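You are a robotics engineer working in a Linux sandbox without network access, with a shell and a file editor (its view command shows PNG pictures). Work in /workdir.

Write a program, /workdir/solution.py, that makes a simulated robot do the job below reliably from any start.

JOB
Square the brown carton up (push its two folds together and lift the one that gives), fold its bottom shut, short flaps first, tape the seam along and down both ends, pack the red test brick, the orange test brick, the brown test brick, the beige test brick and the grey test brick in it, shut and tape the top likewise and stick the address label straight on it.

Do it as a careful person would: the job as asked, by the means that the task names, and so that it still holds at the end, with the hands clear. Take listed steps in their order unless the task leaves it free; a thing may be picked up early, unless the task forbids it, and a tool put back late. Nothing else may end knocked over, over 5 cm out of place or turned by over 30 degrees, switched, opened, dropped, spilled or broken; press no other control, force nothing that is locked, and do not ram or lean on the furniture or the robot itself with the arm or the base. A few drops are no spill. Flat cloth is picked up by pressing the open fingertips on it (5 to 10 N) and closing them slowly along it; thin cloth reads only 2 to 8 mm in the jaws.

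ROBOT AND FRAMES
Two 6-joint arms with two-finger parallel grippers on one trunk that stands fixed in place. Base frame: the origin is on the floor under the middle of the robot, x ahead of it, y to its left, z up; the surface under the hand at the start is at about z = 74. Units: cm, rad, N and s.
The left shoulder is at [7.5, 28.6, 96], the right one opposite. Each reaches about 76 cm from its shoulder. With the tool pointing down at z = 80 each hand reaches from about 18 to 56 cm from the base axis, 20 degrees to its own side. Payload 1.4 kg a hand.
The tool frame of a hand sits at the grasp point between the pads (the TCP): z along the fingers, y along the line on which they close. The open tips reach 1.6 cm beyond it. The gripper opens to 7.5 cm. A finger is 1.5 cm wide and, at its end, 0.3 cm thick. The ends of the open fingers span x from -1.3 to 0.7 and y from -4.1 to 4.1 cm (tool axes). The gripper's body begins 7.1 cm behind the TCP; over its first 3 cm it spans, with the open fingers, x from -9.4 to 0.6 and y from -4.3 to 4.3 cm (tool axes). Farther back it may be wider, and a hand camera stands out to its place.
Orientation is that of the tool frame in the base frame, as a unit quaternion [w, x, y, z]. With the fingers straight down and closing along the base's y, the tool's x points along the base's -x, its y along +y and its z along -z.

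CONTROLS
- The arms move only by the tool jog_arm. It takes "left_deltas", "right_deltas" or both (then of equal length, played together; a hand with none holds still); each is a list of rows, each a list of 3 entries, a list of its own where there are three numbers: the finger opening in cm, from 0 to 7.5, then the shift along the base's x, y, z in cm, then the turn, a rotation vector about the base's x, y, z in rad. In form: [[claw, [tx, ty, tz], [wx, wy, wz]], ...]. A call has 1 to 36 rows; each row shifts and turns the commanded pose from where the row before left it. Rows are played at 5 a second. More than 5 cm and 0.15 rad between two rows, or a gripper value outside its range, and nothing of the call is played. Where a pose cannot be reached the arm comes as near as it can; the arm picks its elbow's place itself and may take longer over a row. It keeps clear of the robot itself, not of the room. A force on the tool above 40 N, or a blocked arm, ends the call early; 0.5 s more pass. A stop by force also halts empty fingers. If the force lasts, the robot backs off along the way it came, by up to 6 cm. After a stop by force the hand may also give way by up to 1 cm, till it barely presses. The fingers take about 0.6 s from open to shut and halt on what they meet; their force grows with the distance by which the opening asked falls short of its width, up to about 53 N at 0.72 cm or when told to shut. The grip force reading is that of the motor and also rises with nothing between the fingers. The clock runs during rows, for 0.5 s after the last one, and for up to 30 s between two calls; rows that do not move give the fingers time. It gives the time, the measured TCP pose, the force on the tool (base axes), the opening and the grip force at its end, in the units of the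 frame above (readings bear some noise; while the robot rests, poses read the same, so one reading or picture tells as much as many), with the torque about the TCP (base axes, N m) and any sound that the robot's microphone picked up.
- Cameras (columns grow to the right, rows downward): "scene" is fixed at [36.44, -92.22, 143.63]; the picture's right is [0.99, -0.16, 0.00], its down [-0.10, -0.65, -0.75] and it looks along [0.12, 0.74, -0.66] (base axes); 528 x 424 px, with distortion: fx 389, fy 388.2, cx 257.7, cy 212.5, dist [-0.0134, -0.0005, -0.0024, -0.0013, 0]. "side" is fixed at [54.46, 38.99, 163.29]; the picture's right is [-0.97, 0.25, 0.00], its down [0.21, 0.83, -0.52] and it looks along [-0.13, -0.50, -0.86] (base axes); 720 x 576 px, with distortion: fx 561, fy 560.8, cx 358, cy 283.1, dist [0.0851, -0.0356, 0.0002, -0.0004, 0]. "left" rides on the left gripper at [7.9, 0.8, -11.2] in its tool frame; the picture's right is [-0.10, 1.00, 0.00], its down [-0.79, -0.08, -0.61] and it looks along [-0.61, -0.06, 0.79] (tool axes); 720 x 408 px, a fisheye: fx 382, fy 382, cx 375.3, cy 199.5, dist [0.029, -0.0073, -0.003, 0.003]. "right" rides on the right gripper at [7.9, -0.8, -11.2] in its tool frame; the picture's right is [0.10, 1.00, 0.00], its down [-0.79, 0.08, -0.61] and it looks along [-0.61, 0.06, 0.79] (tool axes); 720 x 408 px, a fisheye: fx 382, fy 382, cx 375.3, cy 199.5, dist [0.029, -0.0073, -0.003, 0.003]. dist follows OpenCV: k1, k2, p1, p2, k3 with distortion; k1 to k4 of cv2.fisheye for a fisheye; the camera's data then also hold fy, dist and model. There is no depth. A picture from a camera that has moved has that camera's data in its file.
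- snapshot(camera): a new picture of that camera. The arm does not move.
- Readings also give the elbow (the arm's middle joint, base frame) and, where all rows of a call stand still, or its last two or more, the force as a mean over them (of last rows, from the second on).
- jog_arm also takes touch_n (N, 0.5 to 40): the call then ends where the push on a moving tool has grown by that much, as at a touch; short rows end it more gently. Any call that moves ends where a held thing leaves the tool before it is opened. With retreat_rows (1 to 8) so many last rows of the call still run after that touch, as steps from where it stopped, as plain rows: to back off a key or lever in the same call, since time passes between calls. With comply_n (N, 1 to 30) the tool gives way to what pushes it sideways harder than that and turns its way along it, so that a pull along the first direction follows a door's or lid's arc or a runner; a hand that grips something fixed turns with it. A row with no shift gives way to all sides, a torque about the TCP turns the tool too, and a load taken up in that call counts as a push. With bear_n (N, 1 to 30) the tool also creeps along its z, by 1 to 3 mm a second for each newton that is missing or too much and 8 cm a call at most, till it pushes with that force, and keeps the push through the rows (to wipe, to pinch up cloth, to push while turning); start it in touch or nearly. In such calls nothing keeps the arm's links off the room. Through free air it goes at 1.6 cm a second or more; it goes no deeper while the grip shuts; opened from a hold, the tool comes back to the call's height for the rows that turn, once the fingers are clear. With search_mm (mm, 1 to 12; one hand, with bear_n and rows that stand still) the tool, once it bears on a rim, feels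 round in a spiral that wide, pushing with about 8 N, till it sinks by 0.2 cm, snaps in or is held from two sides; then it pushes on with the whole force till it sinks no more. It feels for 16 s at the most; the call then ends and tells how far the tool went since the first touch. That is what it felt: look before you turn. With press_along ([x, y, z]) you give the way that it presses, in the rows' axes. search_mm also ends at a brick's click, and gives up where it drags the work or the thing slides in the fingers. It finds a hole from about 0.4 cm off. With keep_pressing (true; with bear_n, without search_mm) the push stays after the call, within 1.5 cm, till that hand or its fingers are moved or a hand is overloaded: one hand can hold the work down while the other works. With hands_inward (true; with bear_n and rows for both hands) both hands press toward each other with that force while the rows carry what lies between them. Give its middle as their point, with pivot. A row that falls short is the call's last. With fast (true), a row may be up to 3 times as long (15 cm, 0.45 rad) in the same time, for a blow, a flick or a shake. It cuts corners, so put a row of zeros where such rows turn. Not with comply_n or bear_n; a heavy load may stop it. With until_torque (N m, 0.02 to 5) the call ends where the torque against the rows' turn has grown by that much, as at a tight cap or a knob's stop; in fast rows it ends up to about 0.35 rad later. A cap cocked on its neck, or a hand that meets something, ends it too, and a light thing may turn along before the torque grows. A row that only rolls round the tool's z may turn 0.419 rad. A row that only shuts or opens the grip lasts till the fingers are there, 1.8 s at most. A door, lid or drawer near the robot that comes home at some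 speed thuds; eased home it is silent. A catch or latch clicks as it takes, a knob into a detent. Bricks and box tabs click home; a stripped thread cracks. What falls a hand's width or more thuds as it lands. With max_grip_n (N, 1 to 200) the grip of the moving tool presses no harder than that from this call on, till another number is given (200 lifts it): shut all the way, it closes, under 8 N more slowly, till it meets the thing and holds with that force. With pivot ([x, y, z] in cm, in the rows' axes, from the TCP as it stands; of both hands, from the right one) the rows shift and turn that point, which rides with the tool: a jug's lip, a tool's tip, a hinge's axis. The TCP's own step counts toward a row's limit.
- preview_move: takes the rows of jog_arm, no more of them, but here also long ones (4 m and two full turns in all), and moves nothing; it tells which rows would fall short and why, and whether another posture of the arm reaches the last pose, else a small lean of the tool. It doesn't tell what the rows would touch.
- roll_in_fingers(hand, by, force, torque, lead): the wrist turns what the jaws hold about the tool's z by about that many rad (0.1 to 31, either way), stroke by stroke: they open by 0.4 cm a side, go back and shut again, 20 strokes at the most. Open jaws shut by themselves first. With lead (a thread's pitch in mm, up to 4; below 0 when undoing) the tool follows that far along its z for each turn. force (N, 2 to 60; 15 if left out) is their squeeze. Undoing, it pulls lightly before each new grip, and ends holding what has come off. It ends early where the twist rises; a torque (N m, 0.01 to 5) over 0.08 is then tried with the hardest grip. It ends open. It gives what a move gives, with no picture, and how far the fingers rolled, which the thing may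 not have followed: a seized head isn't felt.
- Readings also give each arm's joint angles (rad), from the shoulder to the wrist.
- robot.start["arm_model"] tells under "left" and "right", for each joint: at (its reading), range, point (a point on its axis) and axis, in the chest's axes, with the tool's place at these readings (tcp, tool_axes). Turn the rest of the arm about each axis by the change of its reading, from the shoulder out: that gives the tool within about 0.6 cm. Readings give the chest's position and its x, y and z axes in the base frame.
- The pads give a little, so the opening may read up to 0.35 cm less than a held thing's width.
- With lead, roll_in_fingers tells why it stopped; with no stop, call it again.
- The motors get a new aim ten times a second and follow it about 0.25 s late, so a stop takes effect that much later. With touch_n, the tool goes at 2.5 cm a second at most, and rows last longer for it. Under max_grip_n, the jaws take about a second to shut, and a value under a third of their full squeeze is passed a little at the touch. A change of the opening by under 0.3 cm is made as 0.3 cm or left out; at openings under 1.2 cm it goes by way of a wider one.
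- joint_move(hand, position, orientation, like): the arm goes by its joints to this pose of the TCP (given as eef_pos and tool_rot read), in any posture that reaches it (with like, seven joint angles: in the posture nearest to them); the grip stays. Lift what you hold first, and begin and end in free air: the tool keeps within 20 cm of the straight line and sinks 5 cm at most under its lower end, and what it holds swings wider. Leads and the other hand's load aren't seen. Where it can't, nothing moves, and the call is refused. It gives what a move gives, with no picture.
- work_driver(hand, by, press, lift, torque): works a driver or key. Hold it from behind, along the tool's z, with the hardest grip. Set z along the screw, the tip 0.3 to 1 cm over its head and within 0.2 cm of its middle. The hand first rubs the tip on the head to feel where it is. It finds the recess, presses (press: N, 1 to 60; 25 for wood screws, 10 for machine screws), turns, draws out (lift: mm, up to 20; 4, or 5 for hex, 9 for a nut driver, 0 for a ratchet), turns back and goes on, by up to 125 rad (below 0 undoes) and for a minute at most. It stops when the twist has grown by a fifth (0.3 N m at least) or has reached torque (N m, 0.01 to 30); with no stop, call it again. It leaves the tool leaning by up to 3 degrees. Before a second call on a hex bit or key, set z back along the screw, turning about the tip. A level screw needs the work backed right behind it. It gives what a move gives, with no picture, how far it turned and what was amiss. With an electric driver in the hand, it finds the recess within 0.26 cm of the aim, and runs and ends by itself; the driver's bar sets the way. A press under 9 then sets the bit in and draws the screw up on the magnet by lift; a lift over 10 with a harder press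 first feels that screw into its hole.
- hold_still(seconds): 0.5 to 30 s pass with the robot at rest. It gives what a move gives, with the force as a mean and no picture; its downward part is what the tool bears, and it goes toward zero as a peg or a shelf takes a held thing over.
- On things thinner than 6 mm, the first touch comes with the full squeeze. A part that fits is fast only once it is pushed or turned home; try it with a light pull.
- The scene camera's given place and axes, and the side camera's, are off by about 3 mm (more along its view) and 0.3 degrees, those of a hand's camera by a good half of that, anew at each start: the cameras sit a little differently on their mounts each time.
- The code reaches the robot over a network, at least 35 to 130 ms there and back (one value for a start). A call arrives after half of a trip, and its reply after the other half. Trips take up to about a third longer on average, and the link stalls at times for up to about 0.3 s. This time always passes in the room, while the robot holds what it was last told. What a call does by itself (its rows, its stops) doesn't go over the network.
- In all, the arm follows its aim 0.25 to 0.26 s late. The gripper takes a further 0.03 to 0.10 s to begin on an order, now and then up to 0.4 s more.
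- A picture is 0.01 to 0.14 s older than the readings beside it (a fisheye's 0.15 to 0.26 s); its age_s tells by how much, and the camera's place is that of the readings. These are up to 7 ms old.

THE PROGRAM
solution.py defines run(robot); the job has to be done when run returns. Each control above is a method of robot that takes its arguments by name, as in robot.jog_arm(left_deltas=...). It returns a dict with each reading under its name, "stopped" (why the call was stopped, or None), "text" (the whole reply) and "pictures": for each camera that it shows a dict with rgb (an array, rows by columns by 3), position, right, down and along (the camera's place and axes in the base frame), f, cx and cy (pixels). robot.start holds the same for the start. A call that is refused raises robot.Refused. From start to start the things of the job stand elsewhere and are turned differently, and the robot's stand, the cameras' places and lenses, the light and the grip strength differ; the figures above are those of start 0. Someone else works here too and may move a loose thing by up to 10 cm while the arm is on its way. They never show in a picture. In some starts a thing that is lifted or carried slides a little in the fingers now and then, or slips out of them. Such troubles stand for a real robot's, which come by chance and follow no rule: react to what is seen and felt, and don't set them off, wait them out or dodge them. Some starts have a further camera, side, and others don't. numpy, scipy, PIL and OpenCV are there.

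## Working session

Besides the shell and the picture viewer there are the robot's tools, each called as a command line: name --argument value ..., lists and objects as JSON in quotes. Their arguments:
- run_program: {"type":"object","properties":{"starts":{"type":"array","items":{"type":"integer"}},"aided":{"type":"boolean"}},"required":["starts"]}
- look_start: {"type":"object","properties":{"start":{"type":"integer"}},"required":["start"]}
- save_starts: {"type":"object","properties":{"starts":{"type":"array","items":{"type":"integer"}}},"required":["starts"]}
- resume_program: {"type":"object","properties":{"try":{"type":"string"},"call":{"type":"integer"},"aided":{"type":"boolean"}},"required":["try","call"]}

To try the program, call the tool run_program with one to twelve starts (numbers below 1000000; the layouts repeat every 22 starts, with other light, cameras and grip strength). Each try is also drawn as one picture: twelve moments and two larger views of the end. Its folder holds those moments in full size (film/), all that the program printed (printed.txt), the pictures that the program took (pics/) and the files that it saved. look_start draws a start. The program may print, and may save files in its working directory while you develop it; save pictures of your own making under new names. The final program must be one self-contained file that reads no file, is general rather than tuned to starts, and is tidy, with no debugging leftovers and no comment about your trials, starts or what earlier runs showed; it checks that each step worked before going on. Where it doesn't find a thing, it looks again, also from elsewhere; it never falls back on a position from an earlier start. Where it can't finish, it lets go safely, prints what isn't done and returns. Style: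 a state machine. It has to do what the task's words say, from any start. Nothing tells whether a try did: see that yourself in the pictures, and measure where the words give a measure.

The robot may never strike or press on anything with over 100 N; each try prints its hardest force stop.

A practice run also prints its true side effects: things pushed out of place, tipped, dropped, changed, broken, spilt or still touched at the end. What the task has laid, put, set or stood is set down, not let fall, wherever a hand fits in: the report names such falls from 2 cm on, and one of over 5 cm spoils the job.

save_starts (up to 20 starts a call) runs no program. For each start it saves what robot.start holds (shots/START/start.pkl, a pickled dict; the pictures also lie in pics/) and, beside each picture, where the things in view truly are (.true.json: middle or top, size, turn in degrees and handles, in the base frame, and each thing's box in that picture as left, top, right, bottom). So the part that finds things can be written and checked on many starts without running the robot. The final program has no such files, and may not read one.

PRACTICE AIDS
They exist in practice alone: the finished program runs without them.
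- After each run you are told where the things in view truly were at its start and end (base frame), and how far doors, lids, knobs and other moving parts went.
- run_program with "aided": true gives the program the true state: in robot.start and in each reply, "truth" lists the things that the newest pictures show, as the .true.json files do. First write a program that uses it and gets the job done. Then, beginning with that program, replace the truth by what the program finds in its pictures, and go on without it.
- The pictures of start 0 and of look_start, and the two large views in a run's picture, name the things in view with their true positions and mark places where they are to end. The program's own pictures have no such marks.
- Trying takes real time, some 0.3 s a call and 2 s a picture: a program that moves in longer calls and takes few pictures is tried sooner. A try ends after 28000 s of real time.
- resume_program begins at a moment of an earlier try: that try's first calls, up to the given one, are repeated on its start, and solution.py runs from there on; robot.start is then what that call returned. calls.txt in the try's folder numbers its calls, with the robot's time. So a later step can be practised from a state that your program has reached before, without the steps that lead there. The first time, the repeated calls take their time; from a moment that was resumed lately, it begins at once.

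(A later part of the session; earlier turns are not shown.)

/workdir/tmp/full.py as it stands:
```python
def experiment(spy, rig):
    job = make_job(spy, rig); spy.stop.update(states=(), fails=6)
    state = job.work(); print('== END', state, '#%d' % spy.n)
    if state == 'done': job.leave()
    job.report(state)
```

```bash
cd /workdir && cat dev/harness.py dev/common.py; cat src/d_eyes.py
```

```text
# ---------------------------------------------------------------- dev harness
import pickle as _pk, os as _os, glob as _glob, time as _time, sys as _sys
np.set_printoptions(precision=2, suppress=True, linewidth=200)
_LOG = open('log.txt', 'w', buffering=1)
_print = print
def print(*a, **k): _print(*a, **k, file=_LOG)
_STD = ('time:', 'left_', 'right_', 'chest ', 'right joints', 'left joints', 'taken')


class Spy:
    def __init__(self, robot):
        self._r = robot; self.start = robot.start; self.Refused = robot.Refused; self.n = 0; self.truth = robot.start.get('truth'); self.verbose = True; self.hist = []; self.rig = None; self.extra = {}

    def __getattr__(self, name):
        f = getattr(self._r, name)

        def call(**kw):
            self.flush()
            r = f(**kw)
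            self.n += 1
            if r.get('truth') is not None: self.truth = r['truth']
            self.pending = self.n
            if name not in ('snapshot', 'preview_move'):
                notes = [l for l in r['text'].split('\n') if l.strip() and not l.startswith(_STD)]
                if self.verbose or notes or r['stopped']:
                    hs = [h for h in HANDS if h + '_deltas' in kw or kw.get('hand') == h] or HANDS
                    print('#%d t%.0f %s' % (self.n, r['time'], name[:3]), ' | '.join('%s p%s F%s w%.2f' % (h[0], np.round(r[h + '_eef_pos'], 1), np.round(r.get(h + '_mean force', r[h + '_wrist_force']), 0), r[h + '_grip_width']) for h in hs), ' // '.join(notes).replace('the force on the tool changed by as much as was asked','TOUCH').replace("; the commanded pose now lies on the row's line, as far along as the tool got",' (aim on line)')[:400])
            elif name == 'preview_move':
                print('#%d preview' % self.n, r['text'][:500])
            return r
        return call

    pending = None
    snap = staticmethod(lambda: None)

    def flush(self):
        if self.pending and self.rig is not None:
            n = self.pending; self.pending = None; self.snap()
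            self.saved[n] = _pk.dumps(dict(aim={h: (self.rig.aim[h].p, self.rig.aim[h].R) for h in HANDS}, sent={h: (self.rig.sent[h].p, self.rig.sent[h].R) for h in HANDS}, drag=self.rig.drag, claw=self.rig.claw, extra=self.extra, last={k: v for k, v in self.rig.last.items() if k not in ('pictures', 'truth', 'arm_model')}))

    def dump(self):
        self.flush()
        _pk.dump((self.model, self.saved), open('ckpt.pkl', 'wb'))


def boot(robot):
    spy = Spy(robot); spy.saved = {}
    global RESUME
    if isinstance(RESUME, list):
        def miss(r):
            last = _pk.loads(_pk.load(open('/workdir/runs/%s/ckpt.pkl' % r[0], 'rb'))[1][r[1]])['last']
            return sum(np.abs(np.array(last[k]) - robot.start[k]).sum() for k in ('left_eef_pos', 'right_eef_pos', 'time'))
        RESUME = min(RESUME, key=miss) if robot.start['time'] > 0 else None
    spy.which = RESUME
    if RESUME:
        spy.model, saved = _pk.load(open('/workdir/runs/%s/ckpt.pkl' % RESUME[0], 'rb'))
        spy.n = RESUME[1]; spy.saved = {k: v for k, v in saved.items() if k <= spy.n}
        st = _pk.loads(saved[spy.n]); spy.extra = st['extra']
        rig = Rig(spy); rig.aim = {h: Pose(*st['aim'][h]) for h in HANDS}; rig.claw = st['claw']; rig.sent = {h: Pose(*st.get('sent', st['aim'])[h]) for h in HANDS}; rig.drag = st.get('drag', rig.drag)
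        if 'left_eef_pos' not in rig.last: rig.last = st['last']
    else:
        spy.model = {k: robot.start[k] for k in ('arm_model', 'chest position')}
        rig = Rig(spy)
    spy.rig = rig
    return spy, rig


def T(spy, name):
    th = spy.truth['things'] if isinstance(spy.truth, dict) else spy.truth
    return [t for t in th if t['name'] == name]


def report(spy, tag='', cams=()):
    seen = {}
    for c in cams:
        spy.snapshot(camera=c)
        for t in (spy.truth['things'] if isinstance(spy.truth, dict) else spy.truth or []): seen[t['name']] = t
    if not cams:
        for t in (spy.truth['things'] if isinstance(spy.truth, dict) else spy.truth or []): seen[t['name']] = t
    out = []
    for n, t in sorted(seen.items()):
        if 'now' in t and abs(t['now']) > 2.5 and n.split()[2:] not in (['back', 'wall'], ['right', 'wall']): out.append('%s %.0f' % (''.join(w[0] if w != 'back' else 'k' for w in n.split()[2:]), t['now']))
    for n in ('brown carton', 'red tape gun'):
        if n in seen: t = seen[n]; out.append('%s %s yaw %s tilt %s' % (n[-6:], t['centre'], t.get('yaw'), t.get('tilt')))
    print('   TRUE', tag, '; '.join(out))
    return seen


def run(robot):
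    spy, rig = boot(robot)
    try:
        experiment(spy, rig)
    except Exception:
        import traceback; print('CRASH', '\n'.join(l[:200] for l in traceback.format_exc().split('\n') if not l.strip().startswith(('~', '^'))))
    finally:
        spy.dump()


_T0 = _time.time()


def go(spy, rig, state='survey', until=(), fails=4):
    job = make_job(spy, rig); spy.stop.update(states=until, fails=fails); print('== END', job.work(state), '#%d' % spy.n); return job


def freeze(o):
    if isinstance(o, Pose): return ('@pose', o.p.copy(), o.R.copy())
    if isinstance(o, Thing): return ('@thing', freeze({k: (v.copy() if isinstance(v, np.ndarray) else v) for k, v in o.__dict__.items()}))
    if isinstance(o, partial): return ('@partial', freeze(o.func), freeze(list(o.args)), dict(o.keywords))
    if callable(o): return ('@f', o.__name__)
    if isinstance(o, Counter): return Counter(o)
    if isinstance(o, dict): return {k: freeze(v) for k, v in o.items()}
    if isinstance(o, list): return [freeze(v) for v in o]
    if isinstance(o, tuple): return ('@tuple', [freeze(v) for v in o])
    if isinstance(o, Prism): return ('@prism', dict(o.__dict__))
    if isinstance(o, Block): return ('@block', freeze(o.pose), o.half * 2)
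    return o


def thaw(o):
    if isinstance(o, tuple) and o and isinstance(o[0], str):
        if o[0] == '@pose': return Pose(o[1], o[2])
        if o[0] == '@thing': t = Thing.__new__(Thing); t.__dict__.update(thaw(o[1])); return t
        if o[0] == '@partial': return partial(thaw(o[1]), *thaw(o[2]), **(o[3] if len(o) > 3 else {}))
        if o[0] == '@tuple': return tuple(thaw(v) for v in o[1])
        if o[0] == '@block': return Block(thaw(o[1]), o[2])
        if o[0] == '@prism': p = Prism.__new__(Prism); p.__dict__.update(o[1]); return p
        if o[0] == '@f': return globals()[o[1]]
    if isinstance(o, Counter): return o
    if isinstance(o, dict): return {k: thaw(v) for k, v in o.items()}
    if isinstance(o, list): return [thaw(v) for v in o]
    return o


def make_job(spy, rig):
    spy.verbose = False
    if not hasattr(rig, 'heard'): rig.heard = Counter()
    job = Job.__new__(Job); job.robot, job.rig = spy, rig; job.eyes = eyes = Eyes.__new__(Eyes); eyes.robot, eyes.rig = spy, rig
    if 'job' in spy.extra:
        job.__dict__.update(packed={}, holding=False, seams=0); job.__dict__.update(thaw(spy.extra['job'])); job.__dict__.setdefault('work_place', job.label and job.find_work_place()); eyes.fixed, eyes.errors, eyes.tints = spy.extra['eyes']
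        for h in HANDS: ARMS[h].calibrate(spy.extra['arms'][h])
    else:
        Job.__init__(job, spy); job.rig = job.eyes.rig = rig; eyes = job.eyes; eyes.fixed = ['scene']; eyes.errors.pop('side', None); spy.extra['arms'] = {h: np.zeros(9) for h in HANDS}
    cal = rig.calibrate
    def calibrate(h, e): spy.extra['arms'][h] = np.array(e); cal(h, e); print('   cal', h, np.round(e, 1))
    rig.calibrate = calibrate
    def snap(): spy.extra['job'] = freeze({k: v for k, v in job.__dict__.items() if k not in ('robot', 'rig', 'eyes', 'note', 'look')}); spy.extra['eyes'] = (eyes.fixed, eyes.errors, eyes.tints)
    spy.snap = snap
    job_stop = spy.stop = {'states': (), 'fails': 4}
    def note(tag, cams=(), quiet=False, plain=False, state=None, roller=False):
        if state: return state in spy.stop['states'] or sum(job.failures.values()) - spy.fails0 >= spy.stop['fails']
        if plain: return print(tag, 'from #%d' % spy.n, 'real %.0f cpu %.0f' % (_time.time() - _T0, _time.process_time()))
        if roller: return true_roller(spy, job, tag, cams)
        if not quiet: report(spy, '#%d %s' % (spy.n, tag), cams)
    job.note = note; spy.fails0 = sum(job.failures.values())
    develop = eyes.develop
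    def dev(name, pic):
        shot = develop(name, pic); shot.n = spy.n; return shot
    eyes.develop = dev
    refind = eyes.refind
    def ref(thing, shots, *a, **k):
        b = thing.numbers.copy(); ok = refind(thing, shots, *a, **k)
        print('   look', [(s.n, s.name) for s in shots], getattr(thing.shape, 'args', None) or thing.shape.__name__, ok, '%d/%d' % (thing.matched, thing.seen), thing.numbers.round(1), 'moved', (thing.numbers - b).round(1)[:3]); return ok
    eyes.refind = ref
    return job


def steps(spy, job, *names):
    for n in names:
        for job.tries in range(3):
            print('== %s from #%d t%.0f' % (n, spy.n, job.rig.last['time']))
            try:
                getattr(job, n)(); break
            except Setback as e:
                print('   SETBACK', e, e.state)
                if e.state or job.tries == 2: return False
    print('== done #%d' % spy.n); return True


def show(spy, name):
    for t in T(spy, name): print('   ', {k: v for k, v in t.items() if k not in ('box',)})


def true_box(spy, job):
    t = T(spy, 'brown carton')
    if not t: return job.box
    t = t[0]; out = unit(vec(*(job.box.p[:2] - t['centre'][:2]), 0)); yaw = t['yaw'] + 90
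    if turn(Z, yaw)[:, 0] @ out < 0: yaw += 180
    own = yaw + wrap(yaw_of(job.box) - yaw + 90, 180) * 0 + (0 if abs(wrap(yaw - yaw_of(job.box))) < 90 else 180)
    return level(vec(*t['centre'][:2], job.box.p[2]) + 8.675 * turn(Z, yaw)[:, 0], own)


def true_roller(spy, job, tag, cams):
    F = job.box.R.T @ job.rig.force('right'); n = spy.n
    for c in cams: spy.snapshot(camera=c)
    G = job.rig.pose('right') * job.gun_grip.inv(); g = T(spy, 'red tape gun'); txt = ''
    box = true_box(spy, job); d = job.box.inv() * box
    if g and 'handles' in g[0]:
        c, h = vec(*g[0]['centre']), vec(*g[0]['handles'][0]); a, b = unit(G.R @ (vec(-13.97, 4.87, 0) - vec(-23.4, 3.3, 0))), unit(c - h)
        R = from_rotvec(np.cross(a, b)) @ G.R; t = box.inv() * Pose(c - R @ vec(-13.97, 4.87, 0), R)
        txt = 'true %s h %.0f axis %s' % (t.p.round(1), math.degrees(math.atan2(-t.R[2, 0], -t.R[1, 0])), t.R[1:, 2].round(2))
    print('   #%d' % n, tag, txt, 'F', F.round(), 'box', d.p[:2].round(1), '%.0f' % yaw_of(d), 'left', box.inv()(job.rig.pose('left')(TIP)).round(1))


class Fitted:
    """Counts the outline points that the latest fit had in view, and those that lay on an edge."""

    seen = matched = 0

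    def sure(self, count, share=0.55):
        return self.matched >= count and self.matched >= share * self.seen


class Thing(Fitted):
    """Something in the pictures: shape(numbers) lists its prisms with their poses, and x, y and yaw come first."""

    def __init__(self, shape, numbers, spread=(), hinges=()):
        self.shape, self.numbers = shape, np.array(numbers, float)
        self.hinges = hinges  # which of the numbers are angles of folds, to be found anywhere between open and shut
        self.spread = np.r_[np.tile((10, 10, 30), len(numbers) > len(spread)), spread]
        self.expected = self.numbers.copy()

    def parts(self):
        return self.shape(self.numbers)


class Shot(Fitted):
    """A picture in terms of brightness and colour ratios, with the camera that took it and what the arms hide."""

    def __init__(self, name, picture, rig):
        self.name, self.picture = name, picture
        self.given = Pose(picture["position"], np.column_stack([picture[k] for k in ("right", "down", "along")]))
        self.joints = {h: rig.joints(h) for h in HANDS}
        self.widths = {h: rig.width(h) for h in HANDS}
        self.wobble = np.zeros(6)
        logs = np.log(cv2.GaussianBlur(np.float32(picture["rgb"]), (0, 0), 0.7) + 8)
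        self.features = np.dstack([logs.mean(2), logs[..., 0] - logs[..., 1], logs[..., 1] - logs[..., 2]])
        self.pose = self.free = None
        self.maps = {}

    def place(self, error, wobble):
        """Where the camera truly was, given its calibration and this picture's own small error."""
        pose = self.given
        if self.name in HANDS:
            arm, joints = Arm(self.name, error[6:]), self.joints[self.name]
            pose = arm.chain(joints + arm.offsets)[0] * NOMINAL[self.name].chain(joints)[0].inv() * pose
        return pose * nudge(error[:6] + wobble)

    def project(self, points):
        local = (np.asarray(points, np.float32) - np.float32(self.pose.p)) @ np.float32(self.pose.R)
        x, y, z = np.moveaxis(local, -1, 0)
        lens = self.picture
        k = [float(v) for v in lens.get("dist", np.zeros(5))]
        if lens.get("model") == "fisheye":
            r = np.hypot(x, y) + 1e-9
            t = np.minimum(np.arctan2(r, z), 1.5)
            s = t * t
            gain = t * (1 + s * (k[0] + s * (k[1] + s * (k[2] + s * k[3])))) / r
            x, y = x * gain, y * gain
        else:
            z = np.maximum(z, 0.9 * np.hypot(x, y) + 1e-6)
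            x, y = x / z, y / z
            s = x * x + y * y
            gain = 1 + s * (k[0] + s * (k[1] + s * k[4]))
            x, y = (x * gain + 2 * k[2] * x * y + k[3] * (s + 2 * x * x), y * gain + k[2] * (s + 2 * y * y) + 2 * k[3] * x * y)
        return np.float32(np.stack([lens["f"] * x + lens["cx"], lens.get("fy", lens["f"]) * y + lens["cy"]], -1) - 0.5)

    def scale(self, points):
        """Pixels per cm at these points."""
        return self.picture["f"] / np.linalg.norm(np.asarray(points) - self.pose.p, axis=-1)

    @staticmethod
    def sample(image, pixels):
        """The image at a grid of pixels; zero outside it."""
        return cv2.remap(image, np.float32(pixels), None, cv2.INTER_LINEAR)

    def mask_arms(self):
        free = np.ones(self.features.shape[:2], np.float32)
        for hand, arm in ARMS.items():
            balls = arm_balls(hand, arm.chain(self.joints[hand] + arm.offsets)[0], self.widths[hand])
            own = hand == self.name
            balls = balls[self.pose.inv()(balls[:, :3])[:, 2] > (2 if own else 0)]
            radii = (balls[:, 3] + (0.35 if own else 1.0)) * self.scale(balls[:, :3])
            for (u, v), radius in zip(self.project(balls[:, :3]), radii):
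                cv2.circle(free, (int(u), int(v)), int(radius), 0, -1)
        free[:2], free[-2:], free[:, :2], free[:, -2:] = 0, 0, 0, 0
        self.free = free

    def table_colour(self):
        spots = self.project(np.dstack([*np.mgrid[34:70:1.5, -70:40:1.5], np.full((24, 74), TABLE)]))
        values = self.sample(self.features, spots)[self.sample(self.free, spots) > 0.99]
        warmth = values[:, 1] + values[:, 2]
        return np.median(values[warmth < np.quantile(warmth, 0.35)], 0)

    def like(self, colour):
        if colour not in self.maps:
< truncated lines 299-302 >
        """For each prism, the points in view at which its colour ends: its index, points in its frame, ways out."""
        eye = self.pose.p
        found = [prism.contour(pose.inv()(eye)) for pose, prism in parts]
        owner = np.concatenate([np.full(len(points), i) for i, (points, _) in enumerate(found)])
        local = np.vstack([points for points, _ in found])
        points = np.vstack([pose(points) for (pose, _), (points, _) in zip(parts, found)])
        out = np.vstack([out @ pose.R.T for (pose, _), (_, out) in zip(parts, found)])
        colours = np.array([prism.colour for _, prism in parts])[owner]
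        near = 1 - 0.4 / np.linalg.norm(points - eye, axis=1)
        keep = np.ones(len(points), bool)
        for i, (pose, prism) in enumerate([*parts, *others]):
            back = pose.inv()
            beside = prism.hit(back(eye), back(points + 0.25 * out))
            keep &= np.where((colours == prism.colour) & (i < len(parts)), np.isinf(beside), beside > near) | (owner == i)
            keep &= (prism.hit(back(eye), back(points)) > near) | (owner == i) | (colours == "hole")
        return owner[keep], local[keep], points[keep], out[keep]

    def edges(self, parts, others, reach):
        """Looks across the outline, within reach cm, for the step from each prism's colour to another.

        Gives the points (prism's index, own frame), the normals in the picture, the offsets found and their weights."""
        owner, local, points, out = self.outline(parts, others)
        pixels = self.project(points)
        normals = self.project(points + 0.2 * out) - pixels
        normals /= np.maximum(np.linalg.norm(normals, axis=1), 1e-6)[:, None]
        keep = self.sample(self.free, pixels[None])[0] > 0.99 if len(pixels) else np.zeros(0, bool)
        owner, local, points, pixels, normals = (a[keep] for a in (owner, local, points, pixels, normals))
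        if not len(owner):
            return None
        span = np.maximum(reach * self.scale(points), 2.0)
        steps = np.arange(-math.ceil(span.max()) - 3, math.ceil(span.max()) + 3.1, 0.5)
        lines = pixels[:, None] + steps[:, None] * normals[:, None]
        profile, free = self.sample(self.features, lines), self.sample(self.free, lines) > 0.99
        like = np.zeros(free.shape)
        for i in np.unique(owner):
            like[owner == i] = likeness(profile[owner == i], parts[i][1].colour)
        change = np.linalg.norm((profile[:, 7:-3] - profile[:, 3:-7]) * (0.5, 1, 1), axis=2)
        inside, outside = np.maximum(like[:, :-10], like[:, 2:-8]), like[:, 10:]
        quality = np.sqrt(np.minimum(change, 1) * inside * (1 - 0.85 * outside)) * free[:, :-10] * free[:, 10:]
        peaks = change >= np.maximum(np.roll(change, 1, 1), np.roll(change, -1, 1))
        best = (quality * peaks * np.exp(-0.5 * (steps[5:-5] / span[:, None]) ** 2))[:, 1:-1].argmax(1) + 1
        rows = np.arange(len(best))
        before, at, after = (change[rows, best + k] for k in (-1, 0, 1))
        offsets = steps[5:-5][best] + np.clip(0.25 * (before - after) / (before - 2 * at + after - 1e-6), -0.5, 0.5)
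        return owner, local, normals, offsets, np.clip((quality[rows, best] - 0.12) / 0.15, 0, 1)

    def probes(self, parts, depth, others=()):
        """Pairs of points just within and just outside the outline, by colour."""
        owner, _, points, out = self.outline(parts, others)
        colours = np.array([prism.colour for _, prism in parts])[owner]
        depths = np.where(colours == "hole", 0.6, depth)[:, None]
        return {c: ((points - depths * out)[colours == c], (points + depths * out)[colours == c]) for c in set(colours)}

    def agreement(self, probes, shifts):
        """How well the probes match the picture, for each of many shifts of them."""
        total = np.zeros(len(shifts))
        for colour, pair in probes.items():
            inner, outer = (self.project(np.float32(p[::2]) + np.float32(shifts)[:, None]) for p in pair)
            free = self.sample(self.free, inner) * self.sample(self.free, outer)
            total += (free * (self.sample(self.like(colour), inner) - self.sample(self.like(colour), outer) - 0.2)).sum(1)
        return total


class Eyes:
    """Takes pictures, finds things in them, and calibrates the cameras and the arms' joints against each other."""

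    FIXED = vec(0.25, 0.25, 0.4, 0.25, 0.25, 0.25)  # how far off a camera may sit, in cm and degrees
    RIDING = np.r_[0.15, 0.15, 0.2, 0.15, 0.15, 0.15, 0.6, 0.6, 0.6, 4, 2.5, 2.5, 0.6, 0.6, 0.6]  # then the arm's own errors
    WOBBLE = vec(0.15, 0.15, 0.15, 0.25, 0.25, 0.25)

    def __init__(self, robot, rig):
        self.robot, self.rig = robot, rig
        self.errors = {"scene": np.zeros(6), **{hand: np.zeros(15) for hand in HANDS}}
        self.tints = {}

    def shoot(self, *names):
        return [self.develop(name, self.robot.snapshot(camera=name)["pictures"][name]) for name in names]

    def develop(self, name, picture):
        shot = Shot(name, picture, self.rig)
        shot.pose = shot.place(self.errors[name], shot.wobble)
        shot.mask_arms()
        if name not in self.tints:
            self.tints[name] = shot.table_colour()
        shot.features -= self.tints[name]
        return shot

    def search(self, thing, shots, reach, spin, step=1.0, others=()):
        """Moves a thing to where its outline matches best on a grid of places and turns. Gives the score."""
        along = np.arange(-reach, reach + 1e-6, step)
        shifts = np.array([(x, y, 0) for x in along for y in along])
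        size = np.ptp(np.vstack([pose(prism.corners) for pose, prism in thing.parts()]), axis=0).max()
        best = (-np.inf,)
        for yaw in np.linspace(-spin, spin, 2 * math.ceil(math.radians(spin) * size / 2 / step / 1.3) + 1):
            numbers = thing.numbers.copy()
            numbers[2] += yaw
            parts = thing.shape(numbers)
            scores = sum(shot.agreement(shot.probes(parts, 0.3 + step / 2, others), shifts) for shot in shots)
            numbers[:2] += shifts[scores.argmax(), :2]
            if scores.max() > best[0]:
                best = (scores.max(), numbers)
        thing.numbers = best[1]
        return best[0]

    def unfold(self, thing, shots, others=()):
        """Turns each of a thing's folds to the angle at which its outline matches best."""
        shifts = np.array([(x, y, 0) for x in (-0.7, 0, 0.7) for y in (-0.7, 0, 0.7)])

        def score(index, angle):
            parts = thing.shape(np.where(np.arange(len(thing.numbers)) == index, angle, thing.numbers))
            total = sum(shot.agreement(shot.probes(parts, 0.8, others), shifts) for shot in shots).max()
            return total - min(abs(angle - thing.expected[index]) / 5, 4)

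        for index in thing.hinges:
            thing.numbers[index] = thing.expected[index] = max((thing.numbers[index], *range(2, 99, 6)), key=partial(score, index))

    def fit(self, things, shots, reaches=(1.2, 0.8, 0.5, 0.3, 0.3), calibrate=(), loose=1.0, others=(), moving=True):
        """Adjusts things, each picture's own error and the cameras named till the outlines lie on the edges seen."""
        blocks = [(t.numbers, t.expected, t.spread if moving else t.spread * 1e-4) for t in things]
        blocks += [(s.wobble, 0, self.WOBBLE * (loose if s.name in HANDS else 0.3)) for s in shots]
        blocks += [(self.errors[name], 0, self.RIDING if name in HANDS else self.FIXED) for name in calibrate]
        ends = np.cumsum([len(block[0]) for block in blocks])
        slots = [slice(end - len(block[0]), end) for end, block in zip(ends, blocks)]
        for reach in reaches:
            shapes = [[t.shape(t.numbers + d) for d in 0.05 * np.eye(len(t.numbers) + 1, len(t.numbers), -1)] for t in things]
            rows, offsets, weights, sigmas, whose = [], [], [], [], []
            for j, shot in enumerate(shots):
                error = self.errors[shot.name]
                shot.pose = shot.place(error, shot.wobble)
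                cameras = [(slots[len(things) + j], [shot.pose * nudge(d) for d in 0.05 * np.eye(6)])]
                if shot.name in calibrate:
                    cameras += [(slots[len(things) + len(shots) + calibrate.index(shot.name)],
                                 [shot.place(error + d, shot.wobble) for d in 0.05 * np.eye(len(error))])]
                for i, variants in enumerate(shapes):
                    rest = [part for k, v in enumerate(shapes) if k != i for part in v[0]]
                    found = shot.edges(variants[0], [*rest, *others], reach)
                    if found is None:
                        continue
                    owner, local, normals, offset, weight = found
                    points, *moved = (np.einsum("nij,nj->ni", np.array([pose.R for pose, _ in parts])[owner], local)
                                      + np.array([pose.p for pose, _ in parts])[owner] for parts in variants)
                    pixels = shot.project(points)
                    slope = np.stack([((shot.project(points + 0.1 * d) - pixels) * normals).sum(1) / 0.1 for d in np.eye(3)], 1)
                    row = np.zeros((len(points), ends[-1]))
                    for slot, places in [(slots[i], moved)] + [(s, [(shot.pose * p.inv())(points) for p in poses]) for s, poses in cameras]:
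                        row[:, slot] = np.stack([((place - points) * slope).sum(1) / 0.05 for place in places], 1)
                    rows.append(row)
                    offsets.append(offset)
                    weights.append(weight)
                    sigmas.append(np.hypot(0.6, 0.1 * shot.scale(points)))
                    whose.append(np.full((len(points), 2), (i, j)))
            for item in (*things, *shots):
                item.seen = item.matched = 0
            if not rows:
                return
            rows, (offsets, weights, sigmas, whose) = np.vstack(rows), map(np.concatenate, (offsets, weights, sigmas, whose))
            prior = 1 / np.concatenate([block[2] for block in blocks]) ** 2
            pull = np.concatenate([block[1] - block[0] for block in blocks])
            step = np.zeros(ends[-1])
            for slack in (1 + 3 * reach, 1 + 2 * reach, 1 + reach, 1.3):
                w = weights / sigmas ** 2 / (1 + ((offsets - rows @ step) / sigmas / slack) ** 2) ** 2
                step = np.linalg.solve(rows.T @ (rows * w[:, None]) + np.diag(prior), rows.T @ (w * offsets) + prior * pull)
            for (values, _, _), slot in zip(blocks, slots):
                values += step[slot]
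            good = (weights > 0.3) & (np.abs(offsets - rows @ step) < 2.2 * sigmas)
            for column, items in zip(whose.T, (things, shots)):
                for i, item in enumerate(items):
                    item.seen, item.matched = int((column == i).sum()), int(good[column == i].sum())
        for shot in shots:
            shot.pose = shot.place(self.errors[shot.name], shot.wobble)

    def spots(self, colour, shots, region, height, size, count):
        """The likeliest places of a patch of colour, about size cm wide, at a height over a region of the table."""
        grid = np.mgrid[region[0]:region[1]:0.5, region[2]:region[3]:0.5]
        points = np.dstack([*grid, np.full(grid.shape[1:], height)])
        free = [shot.sample(shot.free, shot.project(points)) for shot in shots]
        votes = sum(f * shot.sample(shot.like(colour), shot.project(points)) for f, shot in zip(free, shots)) / (sum(free) + 0.3)
        votes = cv2.GaussianBlur(votes, (0, 0), size * 0.7) - 0.6 * cv2.GaussianBlur(votes, (0, 0), size * 2.5)
        peaks = np.argwhere((votes == cv2.dilate(votes, np.ones((7, 7)))) & (votes > 0.06))
        return [points[i, j, :2] for i, j in sorted(peaks, key=lambda p: -votes[p[0], p[1]])[:count]]

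    def best(self, candidates, shots, reach, spin, step=1.0, others=(), unfold=True):
        """Of several guesses at a thing, the one that the pictures bear out best, fitted to them."""
        if not candidates:
            return None
        thing = max(candidates, key=lambda t: self.search(t, shots, reach, spin, step, others))
        if thing.hinges and unfold:
            self.unfold(thing, shots, others)
            self.search(thing, shots, 1.5, 3, 0.75, others)
        thing.expected[:3] = thing.numbers[:3]
        self.fit([thing], shots, others=others)
        return thing

    def refind(self, thing, shots, count, others=(), wide=12, unfold=True):
        """Fits a thing to new pictures, near where it was or else farther off. Tells whether it was found."""
        before, fits = thing.numbers.copy(), []
        for reach, spin, step in ((1.5, 6, 0.75), (wide, 5 * wide, 1.0)):
            thing.numbers, thing.expected = before.copy(), before.copy()
            self.best([thing], shots, reach, spin, step, others, unfold)
            if thing.sure(count, 0.75):
                return True
            if thing.sure(count):
                fits.append((thing.matched, thing.numbers))
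        thing.numbers = max(fits, key=lambda fit: fit[0])[1] if fits else before
        return bool(fits)

    def align(self, shot, things):
        """Finds where a hand's camera, not yet calibrated, stood towards things whose places are known."""
        parts = [part for thing in things for part in thing.parts()]
        along = np.arange(-6, 6.1, 0.75)
        shifts = np.array([(x, y, 0) for x in along for y in along])
        start, best = shot.place(self.errors[shot.name], np.zeros(6)), (-np.inf,)
        centre = np.r_[(start.p + start.R[:, 2] * 25)[:2], TABLE]
        for angle, rise in itertools.product((-5, 0, 5), (-2, 0, 2)):
            shot.pose = start.turned(turn(Z, angle), centre).shifted(rise * Z)
            scores = shot.agreement(shot.probes(parts, 0.8), shifts)
            if scores.max() > best[0]:
                best = (scores.max(), shot.pose.shifted(-shifts[scores.argmax()]))
        change = start.inv() * best[1]
        shot.wobble = np.r_[change.p, np.degrees(rotvec(change.R))]
        self.fit(things, [shot], (2.0, 1.5, 1.2, 0.8), loose=25, moving=False)

    def calibrate(self, things, shots):
        """Works out the errors of the cameras and arms from pictures of things that the fixed cameras have found."""
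        for shot in shots:
            if shot.name in HANDS:
                self.align(shot, things)
        self.fit(things, shots, (1.0, 0.6, 0.4), loose=25)
        good = [shot for shot in shots if shot.name not in HANDS or shot.sure(60, 0.6)]
        self.fit(things, good, (0.5, 0.5), calibrate=tuple(self.errors))
        for shot in shots:
            shot.wobble[:] = 0
        self.fit(things, shots, (1.0, 0.6, 0.4, 0.3), calibrate=tuple(self.errors))
        for hand in HANDS:
            self.rig.calibrate(hand, self.errors[hand][6:])
        for shot in shots:
            shot.mask_arms()
        return all(sum(shot.name == hand and shot.sure(60, 0.65) for shot in shots) >= 3 for hand in HANDS)
```

```bash
cd /workdir && rm -rf tmp/src_ctx19 && cp -r src tmp/src_ctx19 && dev/x < <(sed 's/fails=6/fails=10/' tmp/full.py)
```

```text
built e79
```

run_program --starts '[284,266,276,279]' --aided true

```text
start 284: the program ran to its end; ended at 1407 s after 644 calls; force stops 0; side effects: none; picture: runs/080_start284/film.png
truly, at the start (base frame, cm): brown carton middle [38.9, -8.3, 74.2], turned -68.0 degrees; test brick middle [50.1, 14.6, 75.6], turned 173.0 degrees; brown carton inside top [34.7, -10.0, 82.8], turned -68.0 degrees; test brick middle [44.1, 22.3, 75.6], turned 9.0 degrees; test brick middle [44.3, 41.3, 75.6], turned 49.0 degrees; test brick middle [35.8, 30.6, 75.6], turned -21.0 degrees; test brick middle [35.9, 11.5, 75.6], turned -24.0 degrees; address label middle [61.7, 21.0, 81.5], turned -77.0 degrees; brown carton left bottom flap middle [29.2, -8.4, 74.9], turned to 0.0 degrees (shut 90.0, open 0.0); brown carton left wall middle [37.5, -5.0, 74.9], turned to 2.0 degrees (shut 90.0, open 0.0);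 brown carton front bottom flap middle [30.2, -11.8, 74.2], turned to 0.0 degrees (shut 90.0, open 0.0); brown carton left top flap middle [45.9, -1.7, 74.9], turned to 0.0 degrees (shut 90.0, open 0.0); brown carton front top flap middle [47.6, -4.8, 74.2], turned to 0.0 degrees (shut 90.0, open 0.0); label feeder middle [64.2, 21.6, 77.7], turned -77.0 degrees; brown carton back bottom flap middle [36.5, -27.6, 75.2], turned to 0.0 degrees (shut 90.0, open 0.0); brown carton back wall middle [45.2, -24.1, 75.2], turned to 178.0 degrees (shut 90.0, open 0.0)
truly, at the end (base frame, cm): brown carton middle [52.0, -20.8, 79.2], turned -58.0 degrees; test brick middle [52.8, -27.1, 76.3], turned 118.0 degrees; brown carton inside top [44.6, -25.4, 74.8], turned -58.0 degrees; test brick middle [48.9, -30.1, 76.3], turned -64.0 degrees; test brick middle [44.0, -32.4, 76.3], turned -60.0 degrees; test brick middle [46.1, -19.8, 76.3], turned -59.0 degrees; test brick middle [40.8, -23.0, 76.3], turned 118.0 degrees; address label middle [47.3, -22.6, 84.5], turned -148.0 degrees; brown carton back top flap middle [41.1, -28.0, 84.3], turned to 89.9 degrees (shut 90.0, open 0.0); brown carton back wall middle [37.4, -30.3, 79.2], turned to 91.2 degrees (shut 90.0, open 0.0); brown carton right top flap middle [48.8, -32.2, 83.9], turned to 90.0 degrees (shut 90.0, open 0.0); brown carton right wall middle [51.1, -35.9, 79.2], turned to 88.8 degrees (shut 90.0, open 0.0); red tape gun middle [53.7, -45.9, 76.9], turned 8.0 degrees; brown carton front top flap middle [48.3, -23.1, 84.3], turned to 90.2 degrees (shut 90.0, open 0.0); brown carton left top flap middle [40.6, -18.8, 83.9], turned to 90.0 degrees (shut 90.0, open 0.0); brown carton back bottom flap middle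 [41.1, -28.0, 74.2], turned to 90.0 degrees (shut 90.0, open 0.0)
truly, parts that move: brown carton left bottom flap turns from 90 (shut) to 0 (open) degrees: 0 at the start, 0 to 154.7 on the way, 89.7 at the end; brown carton left wall turns from 90 (shut) to 0 (open) degrees: 2 at the start, 2 to 103.3 on the way, 88.8 at the end; brown carton front bottom flap turns from 90 (shut) to 0 (open) degrees: 0 at the start, -3.7 to 90.5 on the way, 90 at the end; brown carton left top flap turns from 90 (shut) to 0 (open) degrees: 0 at the start, 0 to 105.6 on the way, 90 at the end; brown carton front top flap turns from 90 (shut) to 0 (open) degrees: 0 at the start, -16.3 to 90.3 on the way, 90.2 at the end; brown carton back bottom flap turns from 90 (shut) to 0 (open) degrees: 0 at the start, -18.2 to 90.4 on the way, 90 at the end; brown carton back wall turns from 90 (shut) to 0 (open) degrees: 178 at the start, 45 to 178 on the way, 91.2 at the end; brown carton right bottom flap turns from 90 (shut) to 0 (open) degrees: -0 at the start, -2.3 to 153.4 on the way, 89.7 at the end

start 266: the program ran to its end; ended at 1578 s after 694 calls; force stops 0; side effects: none; picture: runs/080_start266/film.png
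truly, at the start (base frame, cm): brown carton middle [39.5, -18.5, 74.2], turned -87.0 degrees; test brick middle [43.3, 2.9, 75.6], turned 3.0 degrees; brown carton inside top [35.0, -18.7, 82.8], turned -87.0 degrees; test brick middle [38.9, 29.4, 75.6], turned -157.0 degrees; test brick middle [34.8, 11.8, 75.6], turned 168.0 degrees; test brick middle [41.8, 20.4, 75.6], turned -12.0 degrees; test brick middle [48.8, 12.8, 75.6], turned -180.0 degrees; address label middle [60.8, 5.7, 81.5], turned -71.0 degrees; brown carton left bottom flap middle [30.3, -15.5, 74.9], turned to 0.0 degrees (shut 90.0, open 0.0); brown carton left wall middle [39.3, -15.0, 74.9], turned to 2.0 degrees (shut 90.0, open 0.0); brown carton front bottom flap middle [30.1, -19.0, 74.2], turned to 0.0 degrees (shut 90.0, open 0.0); brown carton left top flap middle [48.3, -14.4, 74.9], turned to 0.0 degrees (shut 90.0, open 0.0); brown carton front top flap middle [48.9, -17.9, 74.2], turned to 0.0 degrees (shut 90.0, open 0.0); brown carton back bottom flap middle [31.1, -36.0, 75.2], turned to 0.0 degrees (shut 90.0, open 0.0); brown carton back wall middle [40.5, -35.4, 75.2], turned to 178.0 degrees (shut 90.0, open 0.0); brown carton right bottom flap middle [31.7, -39.4, 74.5], turned to -0.0 degrees (shut 90.0, open 0.0)
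truly, at the end (base frame, cm): brown carton middle [52.9, -20.7, 79.2], turned -57.0 degrees; test brick middle [53.5, -27.1, 76.3], turned -65.0 degrees; brown carton inside top [45.6, -25.4, 74.8], turned -57.0 degrees; test brick middle [50.0, -29.7, 76.3], turned 115.0 degrees; test brick middle [47.2, -19.5, 76.3], turned -59.0 degrees; test brick middle [45.2, -32.7, 76.3], turned -59.0 degrees; test brick middle [41.6, -22.9, 76.3], turned 120.0 degrees; address label middle [49.3, -22.8, 84.5], turned -147.0 degrees; brown carton back top flap middle [42.1, -28.0, 84.3], turned to 89.9 degrees (shut 90.0, open 0.0); brown carton back wall middle [38.4, -30.3, 79.2], turned to 91.1 degrees (shut 90.0, open 0.0); brown carton right top flap middle [49.8, -32.2, 83.9], turned to 90.0 degrees (shut 90.0, open 0.0); brown carton right wall middle [52.2, -35.8, 79.2], turned to 88.9 degrees (shut 90.0, open 0.0); red tape gun middle [53.1, -56.4, 76.9], turned 7.0 degrees; brown carton left top flap middle [41.4, -18.8, 83.9], turned to 90.0 degrees (shut 90.0, open 0.0); brown carton front top flap middle [49.2, -23.0, 84.3], turned to 90.3 degrees (shut 90.0, open 0.0); brown carton back bottom flap middle [42.1, -28.0, 74.2], turned to 90.0 degrees (shut 90.0, open 0.0)
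truly, parts that move: brown carton left bottom flap turns from 90 (shut) to 0 (open) degrees: 0 at the start, 0 to 150.8 on the way, 89.7 at the end; brown carton left wall turns from 90 (shut) to 0 (open) degrees: 2 at the start, 2 to 97.9 on the way, 88.9 at the end; brown carton front bottom flap turns from 90 (shut) to 0 (open) degrees: 0 at the start, -2.9 to 90.3 on the way, 90 at the end; brown carton left top flap turns from 90 (shut) to 0 (open) degrees: 0 at the start, 0 to 133.3 on the way, 90 at the end; brown carton front top flap turns from 90 (shut) to 0 (open) degrees: 0 at the start, -14.9 to 90.3 on the way, 90.3 at the end; brown carton back bottom flap turns from 90 (shut) to 0 (open) degrees: 0 at the start, -17.9 to 90.4 on the way, 90 at the end; brown carton back wall turns from 90 (shut) to 0 (open) degrees: 178 at the start, 45 to 178 on the way, 91.1 at the end; brown carton right bottom flap turns from 90 (shut) to 0 (open) degrees: -0 at the start, -2 to 157 on the way, 89.7 at the end

start 276: the program ran to its end; ended at 1445 s after 660 calls; force stops 0; side effects: none; picture: runs/080_start276/film.png
truly, at the start (base frame, cm): brown carton middle [38.6, -24.0, 74.2], turned -88.0 degrees; test brick middle [29.4, -2.6, 75.6], turned -62.0 degrees; brown carton inside top [34.2, -24.1, 82.8], turned -88.0 degrees; test brick middle [34.2, 10.6, 75.6], turned -2.0 degrees; test brick middle [44.6, -2.1, 75.6], turned -71.0 degrees; test brick middle [32.3, 25.1, 75.6], turned -158.0 degrees; test brick middle [54.1, 16.8, 75.6], turned -42.0 degrees; address label middle [54.8, 2.5, 81.5], turned -83.0 degrees; brown carton left bottom flap middle [29.5, -20.7, 74.9], turned to 0.0 degrees (shut 90.0, open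 0.0); brown carton left wall middle [38.5, -20.4, 74.9], turned to 2.0 degrees (shut 90.0, open 0.0); brown carton front bottom flap middle [29.2, -24.3, 74.2], turned to 0.0 degrees (shut 90.0, open 0.0); brown carton left top flap middle [47.5, -20.1, 74.9], turned to 0.0 degrees (shut 90.0, open 0.0); brown carton front top flap middle [48.0, -23.6, 74.2], turned to 0.0 degrees (shut 90.0, open 0.0); brown carton back bottom flap middle [29.8, -41.3, 75.2], turned to 0.0 degrees (shut 90.0, open 0.0); brown carton back wall middle [39.2, -40.9, 75.2], turned to 178.0 degrees (shut 90.0, open 0.0); label feeder middle [57.4, 2.8, 77.7], turned -83.0 degrees
truly, at the end (base frame, cm): brown carton middle [51.7, -20.8, 79.2], turned -55.0 degrees; test brick middle [46.0, -19.7, 76.3], turned 122.0 degrees; brown carton inside top [44.6, -25.7, 74.8], turned -55.0 degrees; test brick middle [40.6, -24.0, 76.3], turned 124.0 degrees; test brick middle [52.6, -27.1, 76.3], turned -61.0 degrees; test brick middle [49.1, -30.1, 76.3], turned 118.0 degrees; test brick middle [45.0, -33.6, 76.3], turned 125.0 degrees; address label middle [47.9, -23.4, 84.5], turned -146.0 degrees; brown carton back top flap middle [41.2, -28.5, 84.3], turned to 89.8 degrees (shut 90.0, open 0.0); red tape gun middle [44.2, -60.9, 76.9], turned 26.0 degrees; brown carton back wall middle [37.6, -30.9, 79.2], turned to 91.1 degrees (shut 90.0, open 0.0); brown carton right top flap middle [49.1, -32.4, 83.9], turned to 90.0 degrees (shut 90.0, open 0.0); brown carton right wall middle [51.6, -35.9, 79.2], turned to 88.9 degrees (shut 90.0, open 0.0); label feeder middle [57.3, 2.8, 77.7], turned -83.0 degrees; brown carton left top flap middle [40.2, -19.4, 83.9], turned to 90.0 degrees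 (shut 90.0, open 0.0); brown carton front top flap middle [48.2, -23.2, 84.3], turned to 90.3 degrees (shut 90.0, open 0.0)
truly, parts that move: brown carton left bottom flap turns from 90 (shut) to 0 (open) degrees: 0 at the start, 0 to 150.6 on the way, 89.7 at the end; brown carton left wall turns from 90 (shut) to 0 (open) degrees: 2 at the start, 2 to 135 on the way, 88.9 at the end; brown carton front bottom flap turns from 90 (shut) to 0 (open) degrees: 0 at the start, -3 to 90.3 on the way, 90 at the end; brown carton left top flap turns from 90 (shut) to 0 (open) degrees: 0 at the start, 0 to 133.2 on the way, 90 at the end; brown carton front top flap turns from 90 (shut) to 0 (open) degrees: 0 at the start, -13.6 to 90.3 on the way, 90.3 at the end; brown carton back bottom flap turns from 90 (shut) to 0 (open) degrees: 0 at the start, -19.3 to 90.3 on the way, 90 at the end; brown carton back wall turns from 90 (shut) to 0 (open) degrees: 178 at the start, 45 to 178 on the way, 91.1 at the end; brown carton back top flap turns from 90 (shut) to 0 (open) degrees: 0 at the start, 0 to 90.3 on the way, 89.8 at the end

start 279: the program ran to its end; ended at 1433 s after 647 calls; force stops 0; side effects: none; picture: runs/080_start279/film.png
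truly, at the start (base frame, cm): brown carton middle [36.6, -17.4, 74.2], turned -85.0 degrees; test brick middle [31.0, 6.1, 75.6], turned -12.0 degrees; brown carton inside top [32.2, -17.9, 82.8], turned -85.0 degrees; test brick middle [28.5, 15.6, 75.6], turned 87.0 degrees; test brick middle [42.5, 4.7, 75.6], turned -81.0 degrees; test brick middle [35.1, 31.0, 75.6], turned 2.0 degrees; test brick middle [47.6, 23.1, 75.6], turned -174.0 degrees; address label middle [54.8, 7.6, 81.5], turned -84.0 degrees; brown carton left wall middle [36.3, -13.9, 74.9], turned to 2.0 degrees (shut 90.0, open 0.0); brown carton left bottom flap middle [27.3, -14.8, 74.9], turned to 0.0 degrees (shut 90.0, open 0.0); brown carton front bottom flap middle [27.3, -18.3, 74.2], turned to 0.0 degrees (shut 90.0, open 0.0); brown carton left top flap middle [45.2, -13.1, 74.9], turned to 0.0 degrees (shut 90.0, open 0.0); brown carton front top flap middle [45.9, -16.5, 74.2], turned to 0.0 degrees (shut 90.0, open 0.0); brown carton back wall middle [38.2, -34.4, 75.2], turned to 178.0 degrees (shut 90.0, open 0.0); brown carton back bottom flap middle [28.9, -35.2, 75.2], turned to 0.0 degrees (shut 90.0, open 0.0); brown carton back top flap middle [47.6, -33.5, 75.2], turned to 0.0 degrees (shut 90.0, open 0.0)
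truly, at the end (base frame, cm): brown carton middle [51.9, -20.4, 79.2], turned -57.0 degrees; test brick middle [46.5, -18.9, 76.3], turned -58.0 degrees; brown carton inside top [44.7, -25.1, 74.8], turned -57.0 degrees; test brick middle [53.5, -27.3, 76.3], turned -59.0 degrees; test brick middle [41.2, -22.7, 76.3], turned -60.0 degrees; test brick middle [49.4, -29.4, 76.3], turned -59.0 degrees; test brick middle [44.7, -32.5, 76.3], turned 122.0 degrees; address label middle [48.2, -22.1, 84.5], turned -147.0 degrees; brown carton back top flap middle [41.1, -27.7, 84.3], turned to 89.9 degrees (shut 90.0, open 0.0); brown carton back wall middle [37.5, -30.1, 79.2], turned to 91.0 degrees (shut 90.0, open 0.0); brown carton right top flap middle [49.0, -31.9, 83.9], turned to 90.0 degrees (shut 90.0, open 0.0); red tape gun middle [44.8, -62.2, 76.9], turned -16.0 degrees; brown carton right wall middle [51.3, -35.5, 79.2], turned to 89.0 degrees (shut 90.0, open 0.0); label feeder middle [57.4, 7.9, 77.7], turned -84.0 degrees; brown carton front top flap middle [48.3, -22.8, 84.3], turned to 90.2 degrees (shut 90.0, open 0.0); brown carton left top flap middle [40.5, -18.6, 83.9], turned to 90.0 degrees (shut 90.0, open 0.0)
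truly, parts that move: brown carton left wall turns from 90 (shut) to 0 (open) degrees: 2 at the start, 2 to 108.8 on the way, 89 at the end; brown carton left bottom flap turns from 90 (shut) to 0 (open) degrees: 0 at the start, 0 to 150.4 on the way, 89.7 at the end; brown carton front bottom flap turns from 90 (shut) to 0 (open) degrees: 0 at the start, -3.4 to 90.3 on the way, 90 at the end; brown carton left top flap turns from 90 (shut) to 0 (open) degrees: 0 at the start, 0 to 133.2 on the way, 90 at the end; brown carton front top flap turns from 90 (shut) to 0 (open) degrees: 0 at the start, -14.5 to 90.3 on the way, 90.2 at the end; brown carton back wall turns from 90 (shut) to 0 (open) degrees: 178 at the start, 45 to 178 on the way, 91 at the end; brown carton back bottom flap turns from 90 (shut) to 0 (open) degrees: 0 at the start, -12.7 to 90.3 on the way, 90 at the end; brown carton back top flap turns from 90 (shut) to 0 (open) degrees: 0 at the start, 0 to 90.3 on the way, 89.9 at the end
```

```bash
cd /workdir && dev/st runs/080_start284 runs/080_start266 runs/080_start276 runs/080_start279 2>&1 | cut -c1-260 | head -150
```

```text
--- runs/080_start284
grep: runs/runs/080_start284/log.txt: No such file or directory
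grep: runs/runs/080_start284/log.txt: No such file or directory
--- runs/080_start266
grep: runs/runs/080_start266/log.txt: No such file or directory
grep: runs/runs/080_start266/log.txt: No such file or directory
--- runs/080_start276
grep: runs/runs/080_start276/log.txt: No such file or directory
grep: runs/runs/080_start276/log.txt: No such file or directory
--- runs/080_start279
grep: runs/runs/080_start279/log.txt: No such file or directory
grep: runs/runs/080_start279/log.txt: No such file or directory
```

```bash
cd /workdir && cat dev/st; dev/st 080_start284 080_start266 080_start276 080_start279 2>&1 | cut -c1-1800 | head -150
```

```text
#!/bin/bash
for r in "$@"; do echo "--- $r"; grep -v "^#\|^   " runs/$r/log.txt | sed -E 's/ from #([0-9]+) real [0-9]+/#\1/; s/^== //; s/ t[0-9]+#/#/' | tr '\n' ';' | sed 's/the //g'; grep "^== " runs/$r/log.txt | tail -2 | head -1; done
--- 080_start284
survey#0 cpu 1;clear_gun#20 cpu 28;slide_carton#32 cpu 29;open_carton#40 cpu 30;square#55 cpu 31;stand_up#70 cpu 33;stand_up: carton does not stand at work place;seek_carton#87 cpu 38;stage_gun#93 cpu 49;crease_flaps#93 cpu 49;short_flaps#108 cpu 51;long_flaps#136 cpu 55;shut_flaps#153 cpu 57;shut_flaps: carton has strayed from work place;shift_carton#159 cpu 59;shut_flaps#173 cpu 65;tape#192 cpu 70;stow_gun#239 cpu 73;check_tape#246 cpu 74;lay_over#256 cpu 77;stand_upright#269 cpu 78;pack#285 cpu 81;set_brick#291 cpu 82;pack#298 cpu 82;put_brick#306 cpu 82;pack#317 cpu 83;set_brick#324 cpu 84;pack#331 cpu 84;put_brick#338 cpu 84;pack#349 cpu 85;set_brick#356 cpu 86;pack#363 cpu 86;put_brick#371 cpu 87;pack#382 cpu 87;set_brick#389 cpu 88;pack#396 cpu 89;put_brick#404 cpu 89;pack#417 cpu 91;put_brick#428 cpu 92;pack#441 cpu 95;short_flaps#441 cpu 95;long_flaps#463 cpu 98;shut_flaps#488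 cpu 102;tape#507 cpu 107;stow_gun#554 cpu 111;check_tape#562 cpu 111;fetch_label#572 cpu 114;stick_label#583 cpu 115;rub_label#610 cpu 119;return_gun#628 cpu 121;END done #642;The carton is packed, taped and labelled.;== return_gun t1377 from #628 real 2766 cpu 121
--- 080_start266
survey#0 cpu 1;clear_gun#20 cpu 29;slide_carton#32 cpu 30;open_carton#40 cpu 32;open_carton: carton did not open;open_carton#58 cpu 32;square#74 cpu 33;stand_up#91 cpu 35;stage_gun#108 cpu 40;crease_flaps#126 cpu 41;short_flaps#149 cpu 43;long_flaps#178 cpu 46;shut_flaps#195 cpu 48;shut_flaps: carton has strayed from work place;shift_carton#201 cpu 50;shut_flaps#214 cpu 56;tape#233 cpu 61;stow_gun#280 cpu 65;check_tape#287 cpu 66;lay_over#297 cpu 68;stand_upright#310 cpu 69;pack#327 cpu 73;put_brick#334 cpu 74;pack#345 cpu 75;set_brick#353 cpu 75;pack#359 cpu 75;put_brick#366 cpu 76;pack#377 cpu 77;pack: brick is not in hand;seek_bricks#389 cpu 77;seek_bricks: left arm did not get through;seek_bricks#392 cpu 78;seek_bricks: right arm did not get through;seek_bricks#396 cpu 89;seek_bricks: left arm did not get through;seek_bricks#399 cpu 89;pack#412 cpu 98;put_brick#421 cpu 99;pack#433 cpu 101;set_brick#440 cpu 101;pack#446 cpu 102;put_brick#454 cpu 102;pack#466 cpu 103;set_brick#473 cpu 104;pack#480 cpu 105;put_brick#487 cpu 105;pack#499 cpu 107;short_flaps#499 cpu 107;long_flaps#522 cpu 111;shut_flaps#547 cpu 114;tape#566 cpu 120;stow_gun#613 cpu 124;check_tape#621 cpu 124;fetch_label#631 cpu 127;stick_label#642 cpu 128;rub_label#660 cpu 132;return_gun#678 cpu 135;END done #692;The carton is packed, taped and labelled.;== return_gun t1548 from #678 real 2951 cpu 135
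--- 080_start276
survey#0 cpu 1;clear_gun#20 cpu 28;slide_carton#32 cpu 29;open_carton#40 cpu 30;open_carton: carton did not open;open_carton#57 cpu 31;square#72 cpu 32;stand_up#89 cpu 34;stage_gun#106 cpu 39;crease_flaps#120 cpu 40;short_flaps#136 cpu 42;long_flaps#164 cpu 45;long_flaps: carton has strayed from work place;shift_carton#170 cpu 47;long_flaps#184 cpu 51;shut_flaps#202 cpu 53;tape#222 cpu 58;stow_gun#271 cpu 62;check_tape#278 cpu 63;lay_over#288 cpu 65;stand_upright#301 cpu 66;pack#317 cpu 70;pack: red brick has been moved;pack#322 cpu 71;put_brick#329 cpu 71;pack#342 cpu 73;put_brick#352 cpu 74;pack#364 cpu 76;set_brick#374 cpu 77;pack#380 cpu 77;put_brick#387 cpu 78;pack#398 cpu 79;set_brick#404 cpu 79;pack#410 cpu 79;put_brick#417 cpu 80;pack#428 cpu 81;set_brick#436 cpu 81;pack#443 cpu 82;put_brick#452 cpu 83;pack#466 cpu 84;short_flaps#466 cpu 84;long_flaps#488 cpu 88;shut_flaps#514 cpu 92;tape#533 cpu 96;stow_gun#582 cpu 100;check_tape#590 cpu 101;fetch_label#600 cpu 103;stick_label#610 cpu 105;rub_label#629 cpu 108;return_gun#647 cpu 111;END done #658;The carton is packed, taped and labelled.;== return_gun t1419 from #647 real 2841 cpu 111
--- 080_start279
survey#0 cpu 1;clear_gun#20 cpu 28;slide_carton#33 cpu 29;open_carton#41 cpu 30;square#57 cpu 31;stand_up#74 cpu 33;stage_gun#91 cpu 36;stage_gun: tape gun is not in hand;seek_gun#101 cpu 36;stage_gun#106 cpu 39;crease_flaps#118 cpu 39;short_flaps#133 cpu 40;long_flaps#161 cpu 43;shut_flaps#178 cpu 45;shut_flaps: carton has strayed from work place;shift_carton#184 cpu 48;shut_flaps#198 cpu 53;tape#215 cpu 58;stow_gun#263 cpu 62;check_tape#270 cpu 63;lay_over#280 cpu 65;stand_upright#293 cpu 66;pack#309 cpu 70;put_brick#317 cpu 70;pack#329 cpu 71;put_brick#339 cpu 72;pack#352 cpu 72;put_brick#359 cpu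 73;pack#370 cpu 75;set_brick#376 cpu 76;pack#383 cpu 76;put_brick#390 cpu 77;pack#401 cpu 77;set_brick#409 cpu 78;pack#416 cpu 78;put_brick#423 cpu 79;pack#434 cpu 80;short_flaps#434 cpu 80;long_flaps#456 cpu 84;shut_flaps#481 cpu 88;shut_flaps: carton has strayed from work place;shift_carton#487 cpu 90;shut_flaps#500 cpu 94;tape#519 cpu 98;stow_gun#568 cpu 102;check_tape#575 cpu 103;fetch_label#585 cpu 106;stick_label#595 cpu 107;rub_label#614 cpu 109;return_gun#632 cpu 112;END done #645;The carton is packed, taped and labelled.;== return_gun t1402 from #632 real 2793 cpu 112
```

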